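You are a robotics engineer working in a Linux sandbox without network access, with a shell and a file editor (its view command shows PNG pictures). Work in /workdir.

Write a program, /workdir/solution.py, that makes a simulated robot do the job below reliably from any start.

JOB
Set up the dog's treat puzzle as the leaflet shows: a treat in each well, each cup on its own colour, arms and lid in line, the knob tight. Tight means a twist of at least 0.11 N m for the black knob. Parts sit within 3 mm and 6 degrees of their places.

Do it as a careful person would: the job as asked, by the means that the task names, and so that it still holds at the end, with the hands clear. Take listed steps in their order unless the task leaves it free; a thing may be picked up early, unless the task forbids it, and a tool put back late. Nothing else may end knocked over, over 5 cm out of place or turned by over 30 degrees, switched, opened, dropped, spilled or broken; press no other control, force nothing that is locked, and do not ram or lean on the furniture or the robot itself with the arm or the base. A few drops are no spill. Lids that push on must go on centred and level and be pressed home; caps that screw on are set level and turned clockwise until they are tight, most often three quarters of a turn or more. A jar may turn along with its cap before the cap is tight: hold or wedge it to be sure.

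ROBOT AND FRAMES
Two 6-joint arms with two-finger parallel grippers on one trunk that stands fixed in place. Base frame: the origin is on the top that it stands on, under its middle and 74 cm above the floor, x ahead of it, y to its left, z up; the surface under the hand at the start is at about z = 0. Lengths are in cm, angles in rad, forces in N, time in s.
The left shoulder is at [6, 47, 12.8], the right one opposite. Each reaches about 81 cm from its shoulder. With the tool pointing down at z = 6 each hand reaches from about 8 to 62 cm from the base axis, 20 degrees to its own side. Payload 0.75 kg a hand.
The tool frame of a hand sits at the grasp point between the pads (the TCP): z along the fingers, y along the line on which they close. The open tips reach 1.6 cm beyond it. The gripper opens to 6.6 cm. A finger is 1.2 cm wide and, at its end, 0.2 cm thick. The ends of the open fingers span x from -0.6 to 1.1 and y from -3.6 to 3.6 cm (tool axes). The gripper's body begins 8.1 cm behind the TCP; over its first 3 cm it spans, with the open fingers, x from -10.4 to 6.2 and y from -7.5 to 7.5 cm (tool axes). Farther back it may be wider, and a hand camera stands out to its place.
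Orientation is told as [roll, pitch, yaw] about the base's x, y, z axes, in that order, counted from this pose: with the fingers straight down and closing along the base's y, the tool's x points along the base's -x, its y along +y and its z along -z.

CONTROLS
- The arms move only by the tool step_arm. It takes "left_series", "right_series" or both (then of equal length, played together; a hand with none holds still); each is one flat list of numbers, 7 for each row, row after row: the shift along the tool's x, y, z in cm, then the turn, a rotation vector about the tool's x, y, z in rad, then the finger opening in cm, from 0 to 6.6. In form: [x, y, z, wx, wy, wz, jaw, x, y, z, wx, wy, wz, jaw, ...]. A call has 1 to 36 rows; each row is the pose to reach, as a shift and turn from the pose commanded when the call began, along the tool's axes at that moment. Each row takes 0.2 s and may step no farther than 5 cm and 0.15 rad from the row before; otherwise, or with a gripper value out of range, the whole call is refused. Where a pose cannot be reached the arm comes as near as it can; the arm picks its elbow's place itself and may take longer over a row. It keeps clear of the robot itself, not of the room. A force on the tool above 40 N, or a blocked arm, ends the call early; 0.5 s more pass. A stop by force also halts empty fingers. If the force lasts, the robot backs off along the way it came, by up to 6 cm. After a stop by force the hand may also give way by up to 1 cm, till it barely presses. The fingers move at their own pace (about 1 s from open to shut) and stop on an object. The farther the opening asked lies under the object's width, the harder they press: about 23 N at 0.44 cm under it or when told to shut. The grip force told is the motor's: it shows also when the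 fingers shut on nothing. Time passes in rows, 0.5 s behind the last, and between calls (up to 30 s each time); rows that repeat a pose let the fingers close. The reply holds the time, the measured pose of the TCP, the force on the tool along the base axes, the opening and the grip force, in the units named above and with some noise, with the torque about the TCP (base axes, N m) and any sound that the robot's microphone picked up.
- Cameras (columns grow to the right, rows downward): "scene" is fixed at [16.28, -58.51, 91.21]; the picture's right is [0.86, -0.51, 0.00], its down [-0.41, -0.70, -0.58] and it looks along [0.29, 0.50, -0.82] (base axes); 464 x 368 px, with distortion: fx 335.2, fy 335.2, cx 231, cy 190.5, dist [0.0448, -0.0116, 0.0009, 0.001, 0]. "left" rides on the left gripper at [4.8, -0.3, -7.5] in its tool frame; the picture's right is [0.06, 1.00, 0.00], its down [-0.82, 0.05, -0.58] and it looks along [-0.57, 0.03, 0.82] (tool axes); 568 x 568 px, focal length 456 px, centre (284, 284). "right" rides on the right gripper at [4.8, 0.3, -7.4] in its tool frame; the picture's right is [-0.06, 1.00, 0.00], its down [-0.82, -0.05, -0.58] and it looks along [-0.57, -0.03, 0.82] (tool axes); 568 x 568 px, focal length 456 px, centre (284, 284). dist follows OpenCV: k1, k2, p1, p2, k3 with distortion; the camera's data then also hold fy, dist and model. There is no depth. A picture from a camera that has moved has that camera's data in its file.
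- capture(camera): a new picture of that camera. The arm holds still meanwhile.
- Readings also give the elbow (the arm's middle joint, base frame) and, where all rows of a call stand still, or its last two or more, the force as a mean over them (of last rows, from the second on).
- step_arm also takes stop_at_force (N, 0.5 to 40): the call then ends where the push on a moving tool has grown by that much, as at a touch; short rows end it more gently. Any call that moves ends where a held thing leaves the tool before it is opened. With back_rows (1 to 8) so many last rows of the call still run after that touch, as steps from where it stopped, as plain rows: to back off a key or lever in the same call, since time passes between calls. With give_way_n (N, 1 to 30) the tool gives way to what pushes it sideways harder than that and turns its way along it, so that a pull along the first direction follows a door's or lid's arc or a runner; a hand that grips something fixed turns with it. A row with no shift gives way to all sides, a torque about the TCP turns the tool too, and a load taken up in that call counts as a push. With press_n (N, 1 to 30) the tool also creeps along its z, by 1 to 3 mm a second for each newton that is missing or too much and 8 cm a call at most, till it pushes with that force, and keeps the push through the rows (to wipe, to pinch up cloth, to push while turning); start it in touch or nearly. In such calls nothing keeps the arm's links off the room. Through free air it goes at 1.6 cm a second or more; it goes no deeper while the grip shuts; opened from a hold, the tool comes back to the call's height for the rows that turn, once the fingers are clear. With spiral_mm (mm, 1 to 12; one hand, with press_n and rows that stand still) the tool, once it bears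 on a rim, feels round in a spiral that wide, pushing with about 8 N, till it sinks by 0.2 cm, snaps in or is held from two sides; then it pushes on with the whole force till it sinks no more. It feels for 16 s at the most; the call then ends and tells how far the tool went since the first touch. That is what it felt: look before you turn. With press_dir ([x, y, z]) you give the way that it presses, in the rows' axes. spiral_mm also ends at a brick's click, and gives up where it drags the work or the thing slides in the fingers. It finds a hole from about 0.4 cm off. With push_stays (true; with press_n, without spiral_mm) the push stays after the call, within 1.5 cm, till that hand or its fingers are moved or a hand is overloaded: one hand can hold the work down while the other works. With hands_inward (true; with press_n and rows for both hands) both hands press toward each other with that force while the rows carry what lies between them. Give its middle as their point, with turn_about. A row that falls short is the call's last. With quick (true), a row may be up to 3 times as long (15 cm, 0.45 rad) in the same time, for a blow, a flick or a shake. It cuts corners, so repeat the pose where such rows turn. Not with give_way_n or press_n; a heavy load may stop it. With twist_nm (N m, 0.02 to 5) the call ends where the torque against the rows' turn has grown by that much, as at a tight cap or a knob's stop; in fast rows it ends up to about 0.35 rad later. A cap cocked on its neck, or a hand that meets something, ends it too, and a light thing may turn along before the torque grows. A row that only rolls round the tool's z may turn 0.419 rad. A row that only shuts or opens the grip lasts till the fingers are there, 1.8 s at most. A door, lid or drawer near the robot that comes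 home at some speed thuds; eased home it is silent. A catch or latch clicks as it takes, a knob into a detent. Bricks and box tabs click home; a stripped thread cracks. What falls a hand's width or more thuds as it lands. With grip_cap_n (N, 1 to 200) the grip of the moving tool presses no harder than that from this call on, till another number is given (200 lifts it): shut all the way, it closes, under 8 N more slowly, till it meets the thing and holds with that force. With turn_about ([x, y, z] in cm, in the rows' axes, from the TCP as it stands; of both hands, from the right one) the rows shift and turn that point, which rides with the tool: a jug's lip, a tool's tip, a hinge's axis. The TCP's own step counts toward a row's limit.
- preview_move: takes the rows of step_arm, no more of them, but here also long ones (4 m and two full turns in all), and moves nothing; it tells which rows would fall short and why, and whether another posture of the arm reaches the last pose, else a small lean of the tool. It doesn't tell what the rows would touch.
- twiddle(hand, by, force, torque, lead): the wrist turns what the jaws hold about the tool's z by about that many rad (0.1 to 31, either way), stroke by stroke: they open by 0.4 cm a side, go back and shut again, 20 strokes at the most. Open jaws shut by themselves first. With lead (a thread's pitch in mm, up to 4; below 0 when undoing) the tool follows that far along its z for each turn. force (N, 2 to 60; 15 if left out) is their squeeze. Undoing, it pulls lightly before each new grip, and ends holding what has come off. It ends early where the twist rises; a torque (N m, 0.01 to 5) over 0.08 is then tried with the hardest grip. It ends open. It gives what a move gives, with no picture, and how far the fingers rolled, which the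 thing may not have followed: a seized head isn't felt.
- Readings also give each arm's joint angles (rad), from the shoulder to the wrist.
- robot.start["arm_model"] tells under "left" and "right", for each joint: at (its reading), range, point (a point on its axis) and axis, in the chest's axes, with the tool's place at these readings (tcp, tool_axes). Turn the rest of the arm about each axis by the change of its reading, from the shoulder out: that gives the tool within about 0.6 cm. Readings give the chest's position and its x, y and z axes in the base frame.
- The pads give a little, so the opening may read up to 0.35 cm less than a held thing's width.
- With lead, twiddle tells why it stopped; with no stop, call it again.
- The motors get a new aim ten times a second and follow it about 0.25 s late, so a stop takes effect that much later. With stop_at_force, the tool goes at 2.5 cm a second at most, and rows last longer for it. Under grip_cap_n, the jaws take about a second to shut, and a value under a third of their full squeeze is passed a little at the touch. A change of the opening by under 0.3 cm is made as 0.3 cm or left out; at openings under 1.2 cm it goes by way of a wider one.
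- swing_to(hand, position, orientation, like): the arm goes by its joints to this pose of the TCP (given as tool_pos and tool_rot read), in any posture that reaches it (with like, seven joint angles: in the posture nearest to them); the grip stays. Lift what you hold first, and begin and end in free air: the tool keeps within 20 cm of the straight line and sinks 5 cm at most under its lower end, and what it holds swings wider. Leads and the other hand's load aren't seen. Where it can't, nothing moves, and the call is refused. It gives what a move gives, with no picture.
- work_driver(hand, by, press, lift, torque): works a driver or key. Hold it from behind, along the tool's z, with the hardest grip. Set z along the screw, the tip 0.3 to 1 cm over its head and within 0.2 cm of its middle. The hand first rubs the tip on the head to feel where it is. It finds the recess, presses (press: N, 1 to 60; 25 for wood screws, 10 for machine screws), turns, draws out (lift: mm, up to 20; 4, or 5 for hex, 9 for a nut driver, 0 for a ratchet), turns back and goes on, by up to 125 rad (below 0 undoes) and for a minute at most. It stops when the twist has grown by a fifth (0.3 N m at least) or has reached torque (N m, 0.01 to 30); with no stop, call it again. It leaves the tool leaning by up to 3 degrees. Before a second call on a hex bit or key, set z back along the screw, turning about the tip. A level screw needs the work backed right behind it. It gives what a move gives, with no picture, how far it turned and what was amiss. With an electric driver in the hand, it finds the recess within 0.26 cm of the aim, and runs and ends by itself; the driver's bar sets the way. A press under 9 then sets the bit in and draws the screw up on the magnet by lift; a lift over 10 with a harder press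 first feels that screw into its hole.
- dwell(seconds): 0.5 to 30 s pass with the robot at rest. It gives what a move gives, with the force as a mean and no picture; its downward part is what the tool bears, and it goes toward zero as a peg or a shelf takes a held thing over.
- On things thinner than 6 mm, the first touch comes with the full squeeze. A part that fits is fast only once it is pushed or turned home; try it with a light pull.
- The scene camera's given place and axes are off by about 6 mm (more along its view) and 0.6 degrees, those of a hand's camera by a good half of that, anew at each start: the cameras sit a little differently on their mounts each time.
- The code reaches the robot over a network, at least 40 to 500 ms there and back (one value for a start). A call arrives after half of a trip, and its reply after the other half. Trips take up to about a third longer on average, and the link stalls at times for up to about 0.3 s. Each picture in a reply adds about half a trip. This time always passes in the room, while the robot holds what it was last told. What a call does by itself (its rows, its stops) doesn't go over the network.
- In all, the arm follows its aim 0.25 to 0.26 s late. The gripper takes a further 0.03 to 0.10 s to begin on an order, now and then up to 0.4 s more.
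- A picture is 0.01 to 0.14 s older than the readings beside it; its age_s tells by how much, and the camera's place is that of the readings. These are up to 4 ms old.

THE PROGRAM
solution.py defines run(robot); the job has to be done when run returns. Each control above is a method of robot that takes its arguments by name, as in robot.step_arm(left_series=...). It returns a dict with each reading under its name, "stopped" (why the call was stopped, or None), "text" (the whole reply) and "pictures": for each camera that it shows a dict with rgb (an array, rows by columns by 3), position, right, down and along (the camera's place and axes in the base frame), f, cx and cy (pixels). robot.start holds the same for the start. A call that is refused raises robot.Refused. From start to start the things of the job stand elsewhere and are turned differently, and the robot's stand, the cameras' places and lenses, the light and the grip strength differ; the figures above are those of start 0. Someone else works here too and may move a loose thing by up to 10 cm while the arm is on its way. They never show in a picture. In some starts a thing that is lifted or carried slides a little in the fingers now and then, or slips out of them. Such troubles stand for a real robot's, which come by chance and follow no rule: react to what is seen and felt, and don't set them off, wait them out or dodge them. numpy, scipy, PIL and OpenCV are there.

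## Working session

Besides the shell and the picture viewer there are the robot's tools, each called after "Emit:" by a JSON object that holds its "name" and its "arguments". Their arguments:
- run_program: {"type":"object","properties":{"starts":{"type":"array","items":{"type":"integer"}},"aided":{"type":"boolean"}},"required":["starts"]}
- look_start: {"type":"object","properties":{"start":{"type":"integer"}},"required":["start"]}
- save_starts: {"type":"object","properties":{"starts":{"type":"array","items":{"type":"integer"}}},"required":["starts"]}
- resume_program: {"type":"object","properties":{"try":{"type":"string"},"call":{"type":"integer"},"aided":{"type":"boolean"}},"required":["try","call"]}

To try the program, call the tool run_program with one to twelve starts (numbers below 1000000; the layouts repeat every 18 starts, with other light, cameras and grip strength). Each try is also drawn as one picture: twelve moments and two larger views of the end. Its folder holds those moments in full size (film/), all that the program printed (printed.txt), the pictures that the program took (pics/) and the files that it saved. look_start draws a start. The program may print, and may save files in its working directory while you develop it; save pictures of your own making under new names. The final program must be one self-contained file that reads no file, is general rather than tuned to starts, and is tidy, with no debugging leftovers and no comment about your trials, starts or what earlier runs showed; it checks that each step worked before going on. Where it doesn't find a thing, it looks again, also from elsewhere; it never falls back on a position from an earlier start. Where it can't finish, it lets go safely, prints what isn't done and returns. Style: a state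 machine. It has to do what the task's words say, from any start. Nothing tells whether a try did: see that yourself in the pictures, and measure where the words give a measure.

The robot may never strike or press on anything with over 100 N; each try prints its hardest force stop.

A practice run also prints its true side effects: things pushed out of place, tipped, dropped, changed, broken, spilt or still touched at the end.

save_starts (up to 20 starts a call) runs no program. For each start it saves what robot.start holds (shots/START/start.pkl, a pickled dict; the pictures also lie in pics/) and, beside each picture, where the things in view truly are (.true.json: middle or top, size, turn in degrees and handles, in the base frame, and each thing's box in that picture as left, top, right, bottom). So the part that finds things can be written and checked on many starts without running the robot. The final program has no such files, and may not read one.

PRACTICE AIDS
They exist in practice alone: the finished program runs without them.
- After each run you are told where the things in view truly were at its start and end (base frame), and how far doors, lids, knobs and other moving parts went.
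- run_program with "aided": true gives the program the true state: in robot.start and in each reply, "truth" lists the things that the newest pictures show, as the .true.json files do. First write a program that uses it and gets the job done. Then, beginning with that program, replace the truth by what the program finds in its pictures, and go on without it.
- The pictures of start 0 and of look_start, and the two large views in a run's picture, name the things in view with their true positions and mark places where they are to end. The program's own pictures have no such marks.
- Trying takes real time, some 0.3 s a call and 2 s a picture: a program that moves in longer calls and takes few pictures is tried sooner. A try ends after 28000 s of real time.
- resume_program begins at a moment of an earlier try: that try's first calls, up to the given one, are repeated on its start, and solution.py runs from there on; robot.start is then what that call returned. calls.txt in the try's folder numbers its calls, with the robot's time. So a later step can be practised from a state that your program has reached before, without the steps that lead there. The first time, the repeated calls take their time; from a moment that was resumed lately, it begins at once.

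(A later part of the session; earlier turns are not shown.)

Emit:
{"name": "run_program", "arguments": {"starts": [132,133,134,135,136,137,138,139,140,141,142,143]}}

```text
start 132: the program ran to its end; ended at 983 s after 634 calls; force stops 0; side effects: none; picture: runs/036_start132/film.png
truly, at the start (base frame, cm): puzzle board middle [36.6, 3.8, 5.2], turned 80.0 degrees; red puzzle cup middle [30.5, -45.0, 1.9], turned 157.0 degrees; yellow puzzle cup middle [25.5, -19.9, 1.9], turned -167.0 degrees; green puzzle cup middle [13.0, -23.3, 1.9], turned -173.0 degrees; white spacer middle [26.6, 43.4, 0.5], turned 173.0 degrees; orange puzzle arm middle [47.8, 33.5, 1.2], turned -92.0 degrees; teal puzzle arm middle [31.0, 29.1, 1.2], turned -37.0 degrees; purple puzzle lid middle [61.3, 42.9, 0.6], turned 80.0 degrees; round dog treat middle [43.0, -20.6, 1.2], turned -96.0 degrees; round dog treat middle [42.2, -25.8, 1.2], turned -96.0 degrees; round dog treat middle [41.8, -30.9, 1.2], turned -96.0 degrees; round dog treat middle [41.0, -36.4, 1.2], turned -96.0 degrees; round dog treat middle [48.6, -20.7, 1.2], turned -96.0 degrees; round dog treat middle [47.5, -26.4, 1.2], turned -96.0 degrees; round dog treat middle [47.5, -31.7, 1.2], turned -96.0 degrees; round dog treat middle [46.9, -37.3, 1.2], turned -96.0 degrees
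truly, at the end (base frame, cm): puzzle board middle [36.6, 3.8, 5.2], turned 80.0 degrees; red puzzle cup middle [40.7, -8.6, 4.2], turned 140.0 degrees; yellow puzzle cup middle [44.6, 14.0, 4.2], turned -75.0 degrees; blue puzzle cup middle [32.3, 16.1, 4.2], turned -28.0 degrees; green puzzle cup middle [28.6, -6.4, 4.2], turned 175.0 degrees; orange puzzle arm middle [36.6, 3.7, 4.4], turned -100.0 degrees; teal puzzle arm middle [36.5, 3.8, 6.7], turned -100.0 degrees; purple puzzle lid middle [36.5, 3.7, 8.4], turned -100.0 degrees; black knob middle [36.6, 3.8, 10.5], turned -20.0 degrees; steel treat tray middle [44.8, -28.7, 0.5], turned -96.0 degrees
[634] The puzzle is set up.
calls 634 robot time 982.9 real 1838

start 133: the program ran to its end; ended at 1143 s after 634 calls; force stops 0; side effects: none; picture: runs/036_start133/film.png
truly, at the start (base frame, cm): puzzle board middle [35.2, -0.3, 5.2], turned -169.0 degrees; red puzzle cup middle [52.1, -53.0, 1.9], turned -4.0 degrees; yellow puzzle cup middle [36.4, -31.5, 1.9], turned -167.0 degrees; blue puzzle cup middle [26.3, -26.6, 1.9], turned 22.0 degrees; green puzzle cup middle [36.2, -49.7, 1.9], turned -74.0 degrees; white spacer middle [28.7, 44.1, 0.5], turned 177.0 degrees; orange puzzle arm middle [44.4, 26.4, 1.2], turned -92.0 degrees; teal puzzle arm middle [27.7, 30.6, 1.2], turned 3.0 degrees; purple puzzle lid middle [60.7, 32.1, 0.6], turned 88.0 degrees; round dog treat middle [45.5, -24.6, 1.2], turned -90.0 degrees; round dog treat middle [45.2, -29.8, 1.2], turned -90.0 degrees; round dog treat middle [45.2, -34.9, 1.2], turned -90.0 degrees; round dog treat middle [45.0, -40.6, 1.2], turned -90.0 degrees; round dog treat middle [51.0, -24.1, 1.2], turned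 -90.0 degrees; round dog treat middle [50.5, -29.9, 1.2], turned -90.0 degrees; round dog treat middle [51.0, -35.2, 1.2], turned -90.0 degrees
truly, at the end (base frame, cm): puzzle board middle [35.1, -0.4, 5.2], turned -169.0 degrees; red puzzle cup middle [45.4, 7.8, 4.2], turned 88.0 degrees; yellow puzzle cup middle [22.7, 3.5, 4.2], turned -93.0 degrees; blue puzzle cup middle [24.9, -8.5, 4.2], turned 41.0 degrees; green puzzle cup middle [47.7, -4.4, 4.2], turned 22.0 degrees; white spacer middle [35.1, -0.4, 2.8], turned 126.0 degrees; orange puzzle arm middle [35.1, -0.4, 4.4], turned 11.0 degrees; teal puzzle arm middle [35.1, -0.4, 6.7], turned 11.0 degrees; purple puzzle lid middle [35.1, -0.4, 8.4], turned -169.0 degrees; black knob middle [35.1, -0.4, 10.5], turned 120.0 degrees; steel treat tray middle [48.0, -32.5, 0.5], turned -90.0 degrees
[634] The puzzle is set up.
calls 634 robot time 1142.7 real 2073

start 134: the program ran to its end; ended at 1286 s after 797 calls; force stops 0; side effects: none; picture: runs/036_start134/film.png
truly, at the start (base frame, cm): puzzle board middle [34.4, 6.3, 5.2], turned -18.0 degrees; red puzzle cup middle [36.2, -52.1, 1.9], turned -81.0 degrees; yellow puzzle cup middle [27.0, -29.0, 1.9], turned 96.0 degrees; blue puzzle cup middle [51.8, -43.5, 1.9], turned -162.0 degrees; green puzzle cup middle [25.2, -16.5, 1.9], turned 79.0 degrees; white spacer middle [49.6, 30.9, 0.5], turned 55.0 degrees; orange puzzle arm middle [38.3, 32.5, 1.2], turned -100.0 degrees; teal puzzle arm middle [21.2, 38.6, 1.2], turned 91.0 degrees; purple puzzle lid middle [61.9, 33.5, 0.6], turned 167.0 degrees; round dog treat middle [40.4, -17.8, 1.2], turned -89.0 degrees; round dog treat middle [40.3, -23.0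, 1.2], turned -89.0 degrees; round dog treat middle [40.4, -28.2, 1.2], turned -89.0 degrees; round dog treat middle [40.4, -33.8, 1.2], turned -89.0 degrees; round dog treat middle [45.9, -17.2, 1.2], turned -89.0 degrees; round dog treat middle [45.6, -23.0, 1.2], turned -89.0 degrees; round dog treat middle [46.2, -28.2, 1.2], turned -89.0 degrees
truly, at the end (base frame, cm): puzzle board middle [34.4, 6.2, 5.2], turned -18.0 degrees; red puzzle cup middle [36.2, -52.1, 1.9], turned -81.0 degrees; yellow puzzle cup middle [27.0, -29.0, 1.9], turned 96.0 degrees; blue puzzle cup middle [51.8, -43.5, 1.9], turned -162.0 degrees; green puzzle cup middle [25.2, -16.5, 1.9], turned 79.0 degrees; white spacer middle [34.4, 6.2, 2.8], turned 33.0 degrees; orange puzzle arm middle [34.4, 6.3, 4.4], turned -24.0 degrees; teal puzzle arm middle [21.2, 38.6, 1.2], turned 91.0 degrees; purple puzzle lid middle [61.9, 33.5, 0.6], turned 167.0 degrees; round dog treat middle [21.7, 12.2, 3.5], turned -46.0 degrees; round dog treat middle [30.0, 7.9, 5.9], turned -92.0 degrees; round dog treat middle [30.5, 11.9, 3.5], turned -25.0 degrees; round dog treat middle [30.1, 8.6, 4.4], turned -81.0 degrees; round dog treat middle [24.9, 7.0, 3.5], turned -123.0 degrees; round dog treat middle [26.8, 3.1, 3.1], turned -5.0 degrees; round dog treat middle [28.5, 0.9, 3.1], turned 9.0 degrees
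[134] the treat doesn't sit in the orange arm
[163] the treat doesn't sit in the orange arm
[198] the treat doesn't go down
[234] the treat doesn't sit in the orange arm
[282] the treat doesn't sit in the orange arm
[309] the right hand doesn't come to rest where it should
[331] the treat doesn't sit in the orange arm
[352] the treat has moved
[358] the treat isn't where it was
[382] the left hand was stopped: stopped in row 3 (left hand): the held thing left the tool; the commanded pose is now the measured one
[388] the treat doesn't sit in the orange arm
[416] the treat isn't where it was
[424] the treat isn't where it was
[432] the treat isn't where it was
[440] the treat isn't where it was
[448] the treat isn't where it was
[455] the treat isn't where it was
[464] the treat isn't where it was
[483] the left hand doesn't come to rest where it should
[485] no hand can take the treat
[567] the treat doesn't sit in the orange arm
[611] the left hand doesn't come to rest where it should
[619] the left hand was stopped: stopped in row 4 (left hand): the held thing left the tool; the commanded pose is now the measured one
[625] the treat doesn't sit in the orange arm
[627] no hand can take the treat
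[706] the right hand doesn't come to rest where it should
[732] the treat doesn't sit in the orange arm
[774] the treat doesn't go down
[793] the treat doesn't sit in the orange arm
[795] no hand can take the treat
[797] Not done: treat in the orange arm; treat in the orange arm; teal arm on the post; treat in the teal arm; treat in the teal arm; lid on the post; knob on the post; treat in the red well; treat in the yellow well; treat in the blue well; treat in the green well; red cup on its colour; yellow cup on its colour; blue cup on its colour; green cup on its colour; knob tight
calls 797 robot time 1285.6 real 1924

start 135: the program ran to its end; ended at 1056 s after 599 calls; force stops 0; side effects: none; picture: runs/036_start135/film.png
truly, at the start (base frame, cm): puzzle board middle [29.7, -10.3, 5.2], turned 0.0 degrees; red puzzle cup middle [32.5, -59.4, 1.9], turned -30.0 degrees; yellow puzzle cup middle [19.3, -35.6, 1.9], turned 67.0 degrees; blue puzzle cup middle [28.1, -32.6, 1.9], turned -163.0 degrees; green puzzle cup middle [65.9, -26.1, 1.9], turned -101.0 degrees; white spacer middle [46.9, 13.6, 0.5], turned -96.0 degrees; orange puzzle arm middle [25.7, 26.3, 1.2], turned -73.0 degrees; teal puzzle arm middle [28.3, 9.0, 1.2], turned -7.0 degrees; purple puzzle lid middle [24.0, 40.0, 0.6], turned 173.0 degrees; round dog treat middle [42.1, -28.8, 1.2], turned -93.0 degrees; round dog treat middle [41.5, -34.0, 1.2], turned -93.0 degrees; round dog treat middle [41.2, -39.1, 1.2], turned -93.0 degrees; round dog treat middle [40.7, -44.7, 1.2], turned -93.0 degrees; round dog treat middle [47.6, -28.6, 1.2], turned -93.0 degrees; round dog treat middle [46.8, -34.3, 1.2], turned -93.0 degrees; round dog treat middle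 [47.0, -39.6, 1.2], turned -93.0 degrees
truly, at the end (base frame, cm): puzzle board middle [29.7, -10.3, 5.2], turned 0.0 degrees; red puzzle cup middle [18.2, -16.4, 4.2], turned 64.0 degrees; yellow puzzle cup middle [41.2, -16.5, 4.2], turned 22.0 degrees; blue puzzle cup middle [41.2, -4.2, 4.2], turned -145.0 degrees; green puzzle cup middle [18.3, -4.0, 4.2], turned 104.0 degrees; white spacer middle [29.7, -10.2, 2.8], turned -142.0 degrees; orange puzzle arm middle [29.7, -10.2, 4.4], turned 180.0 degrees; teal puzzle arm middle [29.7, -10.2, 6.7], turned 0.0 degrees; purple puzzle lid middle [29.8, -10.2, 8.4], turned 0.0 degrees; round dog treat middle [18.3, -4.1, 3.1], turned -27.0 degrees; round dog treat middle [41.3, -4.2, 3.1], turned -46.0 degrees; round dog treat middle [41.2, -16.6, 3.1], turned -61.0 degrees; round dog treat middle [18.2, -16.4, 3.1], turned -13.0 degrees; black knob middle [29.7, -10.3, 10.5], turned 140.0 degrees; steel treat tray middle [44.1, -36.8, 0.5], turned -93.0 degrees
[599] The puzzle is set up.
calls 599 robot time 1056.2 real 1909

start 136: the program ran to its end; ended at 1123 s after 686 calls; force stops 0; side effects: none; picture: runs/036_start136/film.png
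truly, at the start (base frame, cm): puzzle board middle [32.5, 5.1, 5.2], turned -6.0 degrees; yellow puzzle cup middle [22.7, -12.9, 1.9], turned -115.0 degrees; blue puzzle cup middle [53.4, -37.4, 1.9], turned 110.0 degrees; green puzzle cup middle [50.5, -18.2, 1.9], turned -16.0 degrees; white spacer middle [50.9, 31.5, 0.5], turned 67.0 degrees; orange puzzle arm middle [42.6, 23.9, 1.2], turned 9.0 degrees; teal puzzle arm middle [27.2, 37.0, 1.2], turned -89.0 degrees; purple puzzle lid middle [65.5, 32.1, 0.6], turned 118.0 degrees; round dog treat middle [36.4, -20.6, 1.2], turned -90.0 degrees; round dog treat middle [36.1, -25.9, 1.2], turned -90.0 degrees; round dog treat middle [36.1, -31.0, 1.2], turned -90.0 degrees; round dog treat middle [35.8, -36.6, 1.2], turned -90.0 degrees; round dog treat middle [41.9, -20.2, 1.2], turned -90.0 degrees; round dog treat middle [41.4, -26.0, 1.2], turned -90.0 degrees; round dog treat middle [41.8, -31.3, 1.2], turned -90.0 degrees; round dog treat middle [41.7, -36.9, 1.2], turned -90.0 degrees
truly, at the end (base frame, cm): puzzle board middle [32.5, 5.1, 5.2], turned -6.0 degrees; red puzzle cup middle [20.5, 0.2, 4.2], turned -65.0 degrees; yellow puzzle cup middle [43.3, -2.4, 4.2], turned -98.0 degrees; blue puzzle cup middle [44.6, 10.1, 4.2], turned -75.0 degrees; green puzzle cup middle [21.7, 12.4, 4.2], turned -19.0 degrees; orange puzzle arm middle [32.5, 5.1, 4.4], turned -7.0 degrees; teal puzzle arm middle [32.5, 5.0, 6.7], turned -8.0 degrees; purple puzzle lid middle [32.5, 5.0, 8.4], turned 172.0 degrees; black knob middle [32.5, 5.1, 10.5], turned -122.0 degrees; steel treat tray middle [38.9, -28.6, 0.5], turned -90.0 degrees
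[162] the teal arm has slipped out
[163] the left hand was stopped: stopped in row 1 (left hand): the held thing left the tool; the commanded pose is now the measured one
[272] the left hand doesn't come to rest where it should
[686] The puzzle is set up.
calls 686 robot time 1122.9 real 2073

start 137: the program ran to its end; ended at 1235 s after 763 calls; force stops 0; side effects: none; picture: runs/036_start137/film.png
truly, at the start (base frame, cm): puzzle board middle [35.6, 5.5, 5.2], turned 60.0 degrees; red puzzle cup middle [27.6, -40.5, 1.9], turned -61.0 degrees; yellow puzzle cup middle [49.1, -47.6, 1.9], turned -154.0 degrees; blue puzzle cup middle [22.1, -28.8, 1.9], turned -106.0 degrees; green puzzle cup middle [28.9, -17.5, 1.9], turned -8.0 degrees; white spacer middle [61.9, 35.9, 0.5], turned 151.0 degrees; orange puzzle arm middle [43.6, 36.2, 1.2], turned -72.0 degrees; teal puzzle arm middle [30.8, 33.4, 1.2], turned -122.0 degrees; purple puzzle lid middle [51.7, 49.4, 0.6], turned 169.0 degrees; round dog treat middle [38.0, -22.2, 1.2], turned -83.0 degrees; round dog treat middle [38.3, -27.4, 1.2], turned -83.0 degrees; round dog treat middle [39.0, -32.5, 1.2], turned -83.0 degrees; round dog treat middle [39.4, -38.1, 1.2], turned -83.0 degrees; round dog treat middle [43.4, -21.1, 1.2], turned -83.0 degrees; round dog treat middle [43.6, -26.8, 1.2], turned -83.0 degrees; round dog treat middle [44.7, -32.0, 1.2], turned -83.0 degrees
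truly, at the end (base frame, cm): puzzle board middle [35.7, 5.5, 5.2], turned 60.0 degrees; red puzzle cup middle [35.4, -7.6, 4.2], turned -9.0 degrees; yellow puzzle cup middle [46.8, 12.4, 4.2], turned -9.0 degrees; blue puzzle cup middle [36.1, 18.5, 4.2], turned -45.0 degrees; green puzzle cup middle [24.5, -1.3, 4.2], turned -7.0 degrees; orange puzzle arm middle [35.7, 5.5, 4.4], turned -120.0 degrees; teal puzzle arm middle [35.7, 5.5, 6.7], turned 60.0 degrees; purple puzzle lid middle [35.7, 5.4, 8.4], turned 60.0 degrees; black knob middle [35.7, 5.5, 10.5], turned -128.0 degrees; steel treat tray middle [41.4, -29.7, 0.5], turned -83.0 degrees
[23] the right camera doesn't show its fingers well
[45] the right camera doesn't show its fingers well
[67] the right camera doesn't show its fingers well
[89] the right camera doesn't show its fingers well
[111] the right camera doesn't show its fingers well
[256] the teal arm isn't where it was
[763] The puzzle is set up.
calls 763 robot time 1234.9 real 2121

start 138: the program ran to its end; ended at 1166 s after 653 calls; force stops 0; side effects: none; picture: runs/036_start138/film.png
truly, at the start (base frame, cm): puzzle board middle [34.2, 5.2, 5.2], turned -168.0 degrees; red puzzle cup middle [27.8, -19.7, 1.9], turned 135.0 degrees; yellow puzzle cup middle [63.7, -20.0, 1.9], turned 83.0 degrees; blue puzzle cup middle [17.5, -26.0, 1.9], turned -173.0 degrees; green puzzle cup middle [24.9, -39.7, 1.9], turned 69.0 degrees; orange puzzle arm middle [40.6, 34.3, 1.2], turned -66.0 degrees; teal puzzle arm middle [16.3, 27.9, 1.2], turned -143.0 degrees; purple puzzle lid middle [65.4, 40.1, 0.6], turned -170.0 degrees; round dog treat middle [40.0, -18.5, 1.2], turned -86.0 degrees; round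 dog treat middle [40.1, -23.7, 1.2], turned -86.0 degrees; round dog treat middle [40.4, -28.8, 1.2], turned -86.0 degrees; round dog treat middle [40.6, -34.4, 1.2], turned -86.0 degrees; round dog treat middle [45.5, -17.7, 1.2], turned -86.0 degrees; round dog treat middle [45.4, -23.5, 1.2], turned -86.0 degrees; round dog treat middle [46.2, -28.7, 1.2], turned -86.0 degrees; round dog treat middle [46.5, -34.4, 1.2], turned -86.0 degrees
truly, at the end (base frame, cm): puzzle board middle [34.1, 5.3, 5.2], turned -168.0 degrees; red puzzle cup middle [44.2, 13.7, 4.2], turned 136.0 degrees; blue puzzle cup middle [24.2, -3.1, 4.2], turned -166.0 degrees; green puzzle cup middle [46.7, 1.7, 4.2], turned -175.0 degrees; orange puzzle arm middle [34.1, 5.4, 4.4], turned 12.0 degrees; teal puzzle arm middle [34.2, 5.4, 6.7], turned 12.0 degrees; purple puzzle lid middle [34.1, 5.3, 8.4], turned -167.0 degrees; black knob middle [34.1, 5.3, 10.5], turned 85.0 degrees; steel treat tray middle [43.1, -26.2, 0.5], turned -86.0 degrees
[653] The puzzle is set up.
calls 653 robot time 1165.8 real 2086

start 139: the program ran to its end; ended at 1154 s after 725 calls; force stops 0; side effects: none; picture: runs/036_start139/film.png
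truly, at the start (base frame, cm): puzzle board middle [36.8, 1.0, 5.2], turned 69.0 degrees; red puzzle cup middle [21.2, -42.3, 1.9], turned 91.0 degrees; yellow puzzle cup middle [11.5, -30.8, 1.9], turned 113.0 degrees; green puzzle cup middle [29.0, -29.7, 1.9], turned -70.0 degrees; white spacer middle [40.6, 23.7, 0.5], turned -66.0 degrees; orange puzzle arm middle [13.8, 26.0, 1.2], turned 54.0 degrees; teal puzzle arm middle [37.8, 35.5, 1.2], turned 33.0 degrees; purple puzzle lid middle [26.4, 54.9, 0.6], turned -177.0 degrees; round dog treat middle [40.5, -24.6, 1.2], turned -90.0 degrees; round dog treat middle [40.2, -29.8, 1.2], turned -90.0 degrees; round dog treat middle [40.2, -34.9, 1.2], turned -90.0 degrees; round dog treat middle [46.0, -24.1, 1.2], turned -90.0 degrees; round dog treat middle [45.5, -29.9, 1.2], turned -90.0 degrees; round dog treat middle [46.0, -35.2, 1.2], turned -90.0 degrees; black knob middle [52.1, 24.9, 1.4], turned -126.0 degrees; leaflet middle [62.9, 0.0, 13.3], turned -90.0 degrees
truly, at the end (base frame, cm): puzzle board middle [36.8, 1.0, 5.2], turned 69.0 degrees; red puzzle cup middle [38.5, -11.9, 4.2], turned 151.0 degrees; yellow puzzle cup middle [46.7, 9.5, 4.2], turned 95.0 degrees; blue puzzle cup middle [35.1, 13.9, 4.2], turned -116.0 degrees; green puzzle cup middle [26.9, -7.6, 4.2], turned -45.0 degrees; orange puzzle arm middle [36.8, 1.0, 4.4], turned 69.0 degrees; teal puzzle arm middle [36.8, 1.0, 6.7], turned -110.0 degrees; purple puzzle lid middle [36.8, 0.9, 8.4], turned 67.0 degrees; black knob middle [36.8, 1.0, 10.5], turned -180.0 degrees; steel treat tray middle [43.0, -32.5, 0.5], turned -90.0 degrees; dog treat tin middle [65.0, -54.0, 6.5], turned -115.0 degrees
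[536] the treat isn't where it was
[725] The puzzle is set up.
calls 725 robot time 1154.1 real 2569

start 140: the program ran to its end; ended at 1001 s after 672 calls; force stops 0; side effects: none; picture: runs/036_start140/film.png
truly, at the start (base frame, cm): puzzle board middle [27.9, 9.5, 5.2], turned 165.0 degrees; red puzzle cup middle [52.6, -41.2, 1.9], turned 12.0 degrees; yellow puzzle cup middle [22.1, -18.4, 1.9], turned 96.0 degrees; blue puzzle cup middle [53.2, -24.2, 1.9], turned 107.0 degrees; green puzzle cup middle [31.5, -45.1, 1.9], turned 129.0 degrees; white spacer middle [54.9, 46.1, 0.5], turned 85.0 degrees; orange puzzle arm middle [31.9, 35.2, 1.2], turned -108.0 degrees; teal puzzle arm middle [26.0, 59.7, 1.2], turned -91.0 degrees; purple puzzle lid middle [45.9, 38.9, 0.6], turned -90.0 degrees; round dog treat middle [38.2, -14.4, 1.2], turned -94.0 degrees; round dog treat middle [37.6, -19.6, 1.2], turned -94.0 degrees; round dog treat middle [37.3, -24.7, 1.2], turned -94.0 degrees; round dog treat middle [36.7, -30.3, 1.2], turned -94.0 degrees; round dog treat middle [43.8, -14.3, 1.2], turned -94.0 degrees; round dog treat middle [42.9, -20.1, 1.2], turned -94.0 degrees; round dog treat middle [43.0, -25.4, 1.2], turned -94.0 degrees
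truly, at the end (base frame, cm): puzzle board middle [27.9, 9.5, 5.2], turned 165.0 degrees; red puzzle cup middle [40.6, 12.6, 4.2], turned 148.0 degrees; yellow puzzle cup middle [18.4, 18.5, 4.2], turned 105.0 degrees; blue puzzle cup middle [15.3, 6.5, 4.2], turned 146.0 degrees; green puzzle cup middle [37.5, 0.7, 4.2], turned -150.0 degrees; white spacer middle [27.9, 9.6, 2.8], turned 15.0 degrees; orange puzzle arm middle [27.9, 9.6, 4.4], turned -16.0 degrees; teal puzzle arm middle [28.0, 9.5, 6.7], turned 165.0 degrees; purple puzzle lid middle [28.0, 9.5, 8.4], turned 165.0 degrees; black knob middle [27.9, 9.5, 10.5], turned 13.0 degrees; steel treat tray middle [40.2, -22.5, 0.5], turned -94.0 degrees
[672] The puzzle is set up.
calls 672 robot time 1001.1 real 2186

start 141: the program ran to its end; ended at 953 s after 591 calls; force stops 0; side effects: none; picture: runs/036_start141/film.png
truly, at the start (base frame, cm): puzzle board middle [28.1, -5.9, 5.2], turned 149.0 degrees; red puzzle cup middle [21.4, -29.0, 1.9], turned -42.0 degrees; yellow puzzle cup middle [51.0, -11.1, 1.9], turned 105.0 degrees; blue puzzle cup middle [23.7, -50.8, 1.9], turned 67.0 degrees; white spacer middle [43.6, 15.1, 0.5], turned -1.0 degrees; orange puzzle arm middle [45.9, 24.5, 1.2], turned 9.0 degrees; teal puzzle arm middle [24.8, 20.8, 1.2], turned -78.0 degrees; purple puzzle lid middle [42.0, 46.4, 0.6], turned 121.0 degrees; round dog treat middle [49.4, -33.3, 1.2], turned -103.0 degrees; round dog treat middle [47.9, -38.3, 1.2], turned -103.0 degrees; round dog treat middle [46.9, -43.3, 1.2], turned -103.0 degrees; round dog treat middle [45.4, -48.7, 1.2], turned -103.0 degrees; round dog treat middle [54.9, -34.1, 1.2], turned -103.0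 degrees; round dog treat middle [53.2, -39.6, 1.2], turned -103.0 degrees; round dog treat middle [52.4, -44.8, 1.2], turned -103.0 degrees; round dog treat middle [51.1, -50.4, 1.2], turned -103.0 degrees
truly, at the end (base frame, cm): puzzle board middle [28.0, -5.8, 5.2], turned 149.0 degrees; red puzzle cup middle [41.1, -6.4, 4.2], turned -58.0 degrees; yellow puzzle cup middle [21.4, 5.4, 4.2], turned 110.0 degrees; blue puzzle cup middle [15.0, -5.3, 4.2], turned 127.0 degrees; green puzzle cup middle [34.7, -17.1, 4.2], turned -52.0 degrees; orange puzzle arm middle [28.1, -5.8, 4.4], turned -31.0 degrees; teal puzzle arm middle [28.0, -5.9, 6.7], turned -30.0 degrees; purple puzzle lid middle [28.0, -5.9, 8.4], turned 150.0 degrees; black knob middle [28.0, -5.8, 10.5], turned -143.0 degrees; steel treat tray middle [50.1, -41.6, 0.5], turned -103.0 degrees
[591] The puzzle is set up.
calls 591 robot time 953.2 real 1866

start 142: the program ran to its end; ended at 1087 s after 666 calls; force stops 0; side effects: none; picture: runs/036_start142/film.png
truly, at the start (base frame, cm): puzzle board middle [28.2, 2.3, 5.2], turned -88.0 degrees; red puzzle cup middle [58.5, -27.8, 1.9], turned -1.0 degrees; yellow puzzle cup middle [46.2, -2.2, 1.9], turned 173.0 degrees; blue puzzle cup middle [38.1, -53.2, 1.9], turned -146.0 degrees; green puzzle cup middle [19.2, -32.8, 1.9], turned 19.0 degrees; white spacer middle [27.1, 54.1, 0.5], turned -21.0 degrees; orange puzzle arm middle [37.8, 47.0, 1.2], turned 93.0 degrees; teal puzzle arm middle [16.5, 31.0, 1.2], turned 11.0 degrees; purple puzzle lid middle [51.7, 31.1, 0.6], turned -172.0 degrees; round dog treat middle [41.1, -23.6, 1.2], turned -112.0 degrees; round dog treat middle [38.8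, -28.3, 1.2], turned -112.0 degrees; round dog treat middle [37.0, -33.0, 1.2], turned -112.0 degrees; round dog treat middle [34.6, -38.1, 1.2], turned -112.0 degrees; round dog treat middle [46.4, -25.2, 1.2], turned -112.0 degrees; round dog treat middle [43.8, -30.4, 1.2], turned -112.0 degrees; round dog treat middle [42.2, -35.4, 1.2], turned -112.0 degrees
truly, at the end (base frame, cm): puzzle board middle [28.1, 2.5, 5.2], turned -88.0 degrees; red puzzle cup middle [21.4, 13.7, 4.2], turned -36.0 degrees; yellow puzzle cup middle [22.2, -9.1, 4.2], turned 163.0 degrees; blue puzzle cup middle [34.6, -8.8, 4.2], turned -158.0 degrees; green puzzle cup middle [33.8, 14.2, 4.2], turned 66.0 degrees; orange puzzle arm middle [28.1, 2.4, 4.4], turned 92.0 degrees; teal puzzle arm middle [28.1, 2.5, 6.7], turned -88.0 degrees; purple puzzle lid middle [28.1, 2.4, 8.4], turned 92.0 degrees; black knob middle [28.1, 2.5, 10.5], turned 132.0 degrees; steel treat tray middle [40.4, -31.8, 0.5], turned -112.0 degrees
[611] the left hand was stopped: stopped in row 3 (left hand): the held thing left the tool; the commanded pose is now the measured one
[612] the left hand was stopped: stopped in row 1 (left hand): the held thing left the tool; the commanded pose is now the measured one
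[666] The puzzle is set up.
calls 666 robot time 1087.3 real 2060

start 143: the program ran to its end; ended at 1020 s after 608 calls; force stops 0; side effects: none; picture: runs/036_start143/film.png
truly, at the start (base frame, cm): puzzle board middle [20.4, -2.2, 5.2], turned 76.0 degrees; red puzzle cup middle [19.5, -24.8, 1.9], turned 111.0 degrees; yellow puzzle cup middle [46.4, -9.4, 1.9], turned 25.0 degrees; blue puzzle cup middle [64.8, -27.7, 1.9], turned -171.0 degrees; green puzzle cup middle [28.5, -38.9, 1.9], turned -76.0 degrees; orange puzzle arm middle [41.5, 13.1, 1.2], turned -124.0 degrees; teal puzzle arm middle [35.0, 25.2, 1.2], turned -179.0 degrees; purple puzzle lid middle [53.6, 33.8, 0.6], turned -103.0 degrees; round dog treat middle [40.7, -26.6, 1.2], turned -86.0 degrees; round dog treat middle [40.8, -31.8, 1.2], turned -86.0 degrees; round dog treat middle [41.2, -36.9, 1.2], turned -86.0 degrees; round dog treat middle [41.4, -42.5, 1.2], turned -86.0 degrees; round dog treat middle [46.1, -25.7, 1.2], turned -86.0 degrees; round dog treat middle [46.1, -31.5, 1.2], turned -86.0 degrees; round dog treat middle [47.0, -36.7, 1.2], turned -86.0 degrees; round dog treat middle [47.3, -42.4, 1.2], turned -86.0 degrees
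truly, at the end (base frame, cm): puzzle board middle [20.4, -2.2, 5.2], turned 76.0 degrees; red puzzle cup middle [23.8, -14.8, 4.2], turned 128.0 degrees; yellow puzzle cup middle [29.2, 7.5, 4.2], turned 4.0 degrees; blue puzzle cup middle [17.1, 10.5, 4.2], turned -95.0 degrees; green puzzle cup middle [11.7, -11.8, 4.2], turned -30.0 degrees; orange puzzle arm middle [20.4, -2.2, 4.4], turned -103.0 degrees; teal puzzle arm middle [20.4, -2.2, 6.7], turned 76.0 degrees; purple puzzle lid middle [20.4, -2.2, 8.4], turned 77.0 degrees; black knob middle [20.4, -2.2, 10.5], turned -58.0 degrees; steel treat tray middle [43.8, -34.3, 0.5], turned -86.0 degrees
[160] the left hand was stopped: stopped in row 4 (left hand): the held thing left the tool; the commanded pose is now the measured one
[170] the teal arm has moved
[494] the right hand doesn't come to rest where it should
[608] The puzzle is set up.
calls 608 robot time 1019.7 real 1888
```

```bash
cd /workdir; awk '$1>=118 && $1<=166' runs/036_start134/log.txt | grep -v "  load\|nudge\|refit" | cut -c1-160; python3 dev/vw.py 036_start134 | awk '$1>=120 && $1<=140' | cut -c1-150
```

```text
 120   settle n=1 [-0.07 -0.14 -0.04] bias [-4.  0. -1. -2. -4. -0.]
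 121   settle n=1 [-0.03 -0.06  0.05] bias [-4. -0. -2. -4. -1. -0.]
 122   jaw (5.0,) 2.23 calls 1 tips 1.15
 124 CARRY  
 127   board right OK seen 0.09 match 1.00 tw [-0.03 -0.12 -0.02] [-0.   0.  -0.2] slack 0.068 [34.81  6.46] -17.8
 127   inspect orange arm seen 0.49 match 0.99 off [-0.03 -0.08 -0.1 ] yaw -0.5 +-0.1
 127 LOWER  right yaw 6.91 tilt 0.36 along 0.0 cost 0.27 spot None
 129   board right OK seen 0.10 match 1.00 tw [ 0.07 -0.01  0.02] [ 0.   0.1 -0.3] slack 0.034 [34.85  6.45] -17.9
 129   inspect orange arm seen 0.32 match 0.67 off [-0.03  0.04 -0.01] yaw 1.3 +-0.1
 130   settle n=1 [-0.08 -0.06 -0.05] bias [-5.  7.  1.  2. -2.  1.]
 130 INSERT  
 131   settle n=0 [0.1  0.06 0.15] bias [-5.  7.  1.  2. -2.  1.]
 131 RELEASE  
 132   jaw (3.1,) 3.13 calls 1 tips 5.45
 133 CHECK  
 134   board right OK seen 0.13 match 1.00 tw [-0.08 -0.04  0.01] [ 0.   0.1 -0.1] slack 0.028 [34.81  6.44] -17.9
 134   inspect orange arm seen 0.51 match 0.94 off [-0.05 -0.05 -0.09] yaw -0.3 +-0.1
 134   inspect treat seen 0.70 match 0.98 off [-0.42 -0.23 -0.02] yaw 0.0 +-6.3
 134 PRINT the treat doesn't sit in the orange arm
 134 RECOVER  
 136 NEXT_STEP  
 136 LOCATE treat in the orange arm 
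 136 PLAN  
 136 APPROACH  right yaw 0.50 tilt 0.36 along 0.0 cost 0.00 spot None
 139 GRASP  
 142   settle n=1 [ 0.11  0.1  -0.09] bias [ 1.  1. -0. -8. -5.  6.]
 143   settle n=1 [ 0.02 -0.02  0.03] bias [  1.   1.  -1. -10.  -4.   6.]
 144   jaw (5.0,) 2.23 calls 1 tips 1.12
 146 CARRY  
 149   board right OK seen 0.08 match 1.00 tw [-0.03 -0.04  0.02] [ 0.  0. -0.] slack 0.056 [34.79  6.43] -17.9
 149   inspect orange arm seen 0.44 match 0.96 off [-0.02 -0.03 -0.11] yaw -0.3 +-0.1
 149 LOWER  right yaw 6.91 tilt 0.36 along 0.0 cost 0.28 spot None
 151   board right OK seen 0.10 match 1.00 tw [ 0.04 -0.03 -0.01] [-0.   0.1 -0.2] slack 0.034 [34.82  6.4 ] -18.0
 151   inspect orange arm seen 0.31 match 0.90 off [ 0.01 -0.04 -0.06] yaw -0.2 +-0.1
 152   settle n=1 [ 0.03 -0.06 -0.19] bias [ -2.  -0.  10.   1. -12.   3.]
 152 INSERT  
 154   settle n=0 [ 0.07 -0.01  0.15] bias [ -2.  -0.  10.   1. -12.   3.]
 154 RELEASE  
 155   jaw (3.1,) 3.13 calls 1 tips 5.65
 156 CHECK  
 157   board right OK seen 0.13 match 1.00 tw [-0.04 -0.   -0.01] [ 0. -0.  0.] slack 0.029 [34.8  6.4] -18.0
 157   inspect orange arm seen 0.50 match 0.90 off [-0.01  0.01 -0.05] yaw 0.1 +-0.1
 157   inspect treat seen 0.88 match 0.00 off [0.42 0.44 0.14] yaw 0.0 +-9.8
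 159   board right OK seen 0.59 match 1.00 tw [-0.01  0.09 -0.06] [-0.  -0.1  0.1] slack 0.010 [34.8   6.46] -17.9
 159   inspect orange arm seen 0.70 match 0.88 off [ 0.02 -0.04  0.02] yaw -0.1 +-0.1
 159   inspect treat seen 1.00 match 0.00 off [-0.24 -0.26  0.03] yaw -0.0 +-13.0
 161   board right OK seen 0.46 match 1.00 tw [-0.13  0.01 -0.05] [-0.  -0.2  0.1] slack 0.021 [34.75  6.46] -17.9
 161   inspect orange arm seen 0.60 match 0.93 off [ 0.04 -0.04  0.02] yaw 0.0 +-0.1
 161   inspect treat seen 1.00 match 0.00 off [-0.26 -0.29 -0.03] yaw -0.0 +-13.0
 163   board right OK seen 0.56 match 1.00 tw [ 0.04 -0.02 -0.02] [0.1 0.  0.1] slack 0.010 [34.78  6.46] -17.9
 163   inspect orange arm seen 0.77 match 0.95 off [ 0.04 -0.02 -0.01] yaw -0.1 +-0.1
 163   inspect treat seen 1.00 match 0.88 off [0.45 0.59 0.22] yaw -0.0 +-9.4
 163 PRINT the treat doesn't sit in the orange arm
 163 RECOVER  
 165 NEXT_STEP  
 165 LOCATE treat in the orange arm 
 165 PLAN  
 165 APPROACH  right yaw 0.31 tilt 0.36 along 0.0 cost 0.00 spot None
124 right [ 43.3  -31.78   5.31] [('treat', np.float64(1.0))]
127 right [30.15  7.72 14.  ] [('treat', np.float64(1.0)), ('board', np.float64(1.0)), ('orange arm', np.float64(0.99))]
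129 right [30.22  7.8   9.87] [('orange arm', np.float64(0.08)), ('orange arm', np.float64(0.05)), ('orange arm', np.float64(0.04))]
134 right [29.87  7.62 13.67] [('board', np.float64(1.0)), ('orange arm', np.float64(0.94)), ('sunk', np.float64(0.98))]
139 right [ 39.68 -28.94   7.44] [('treat', np.float64(0.93))]
```

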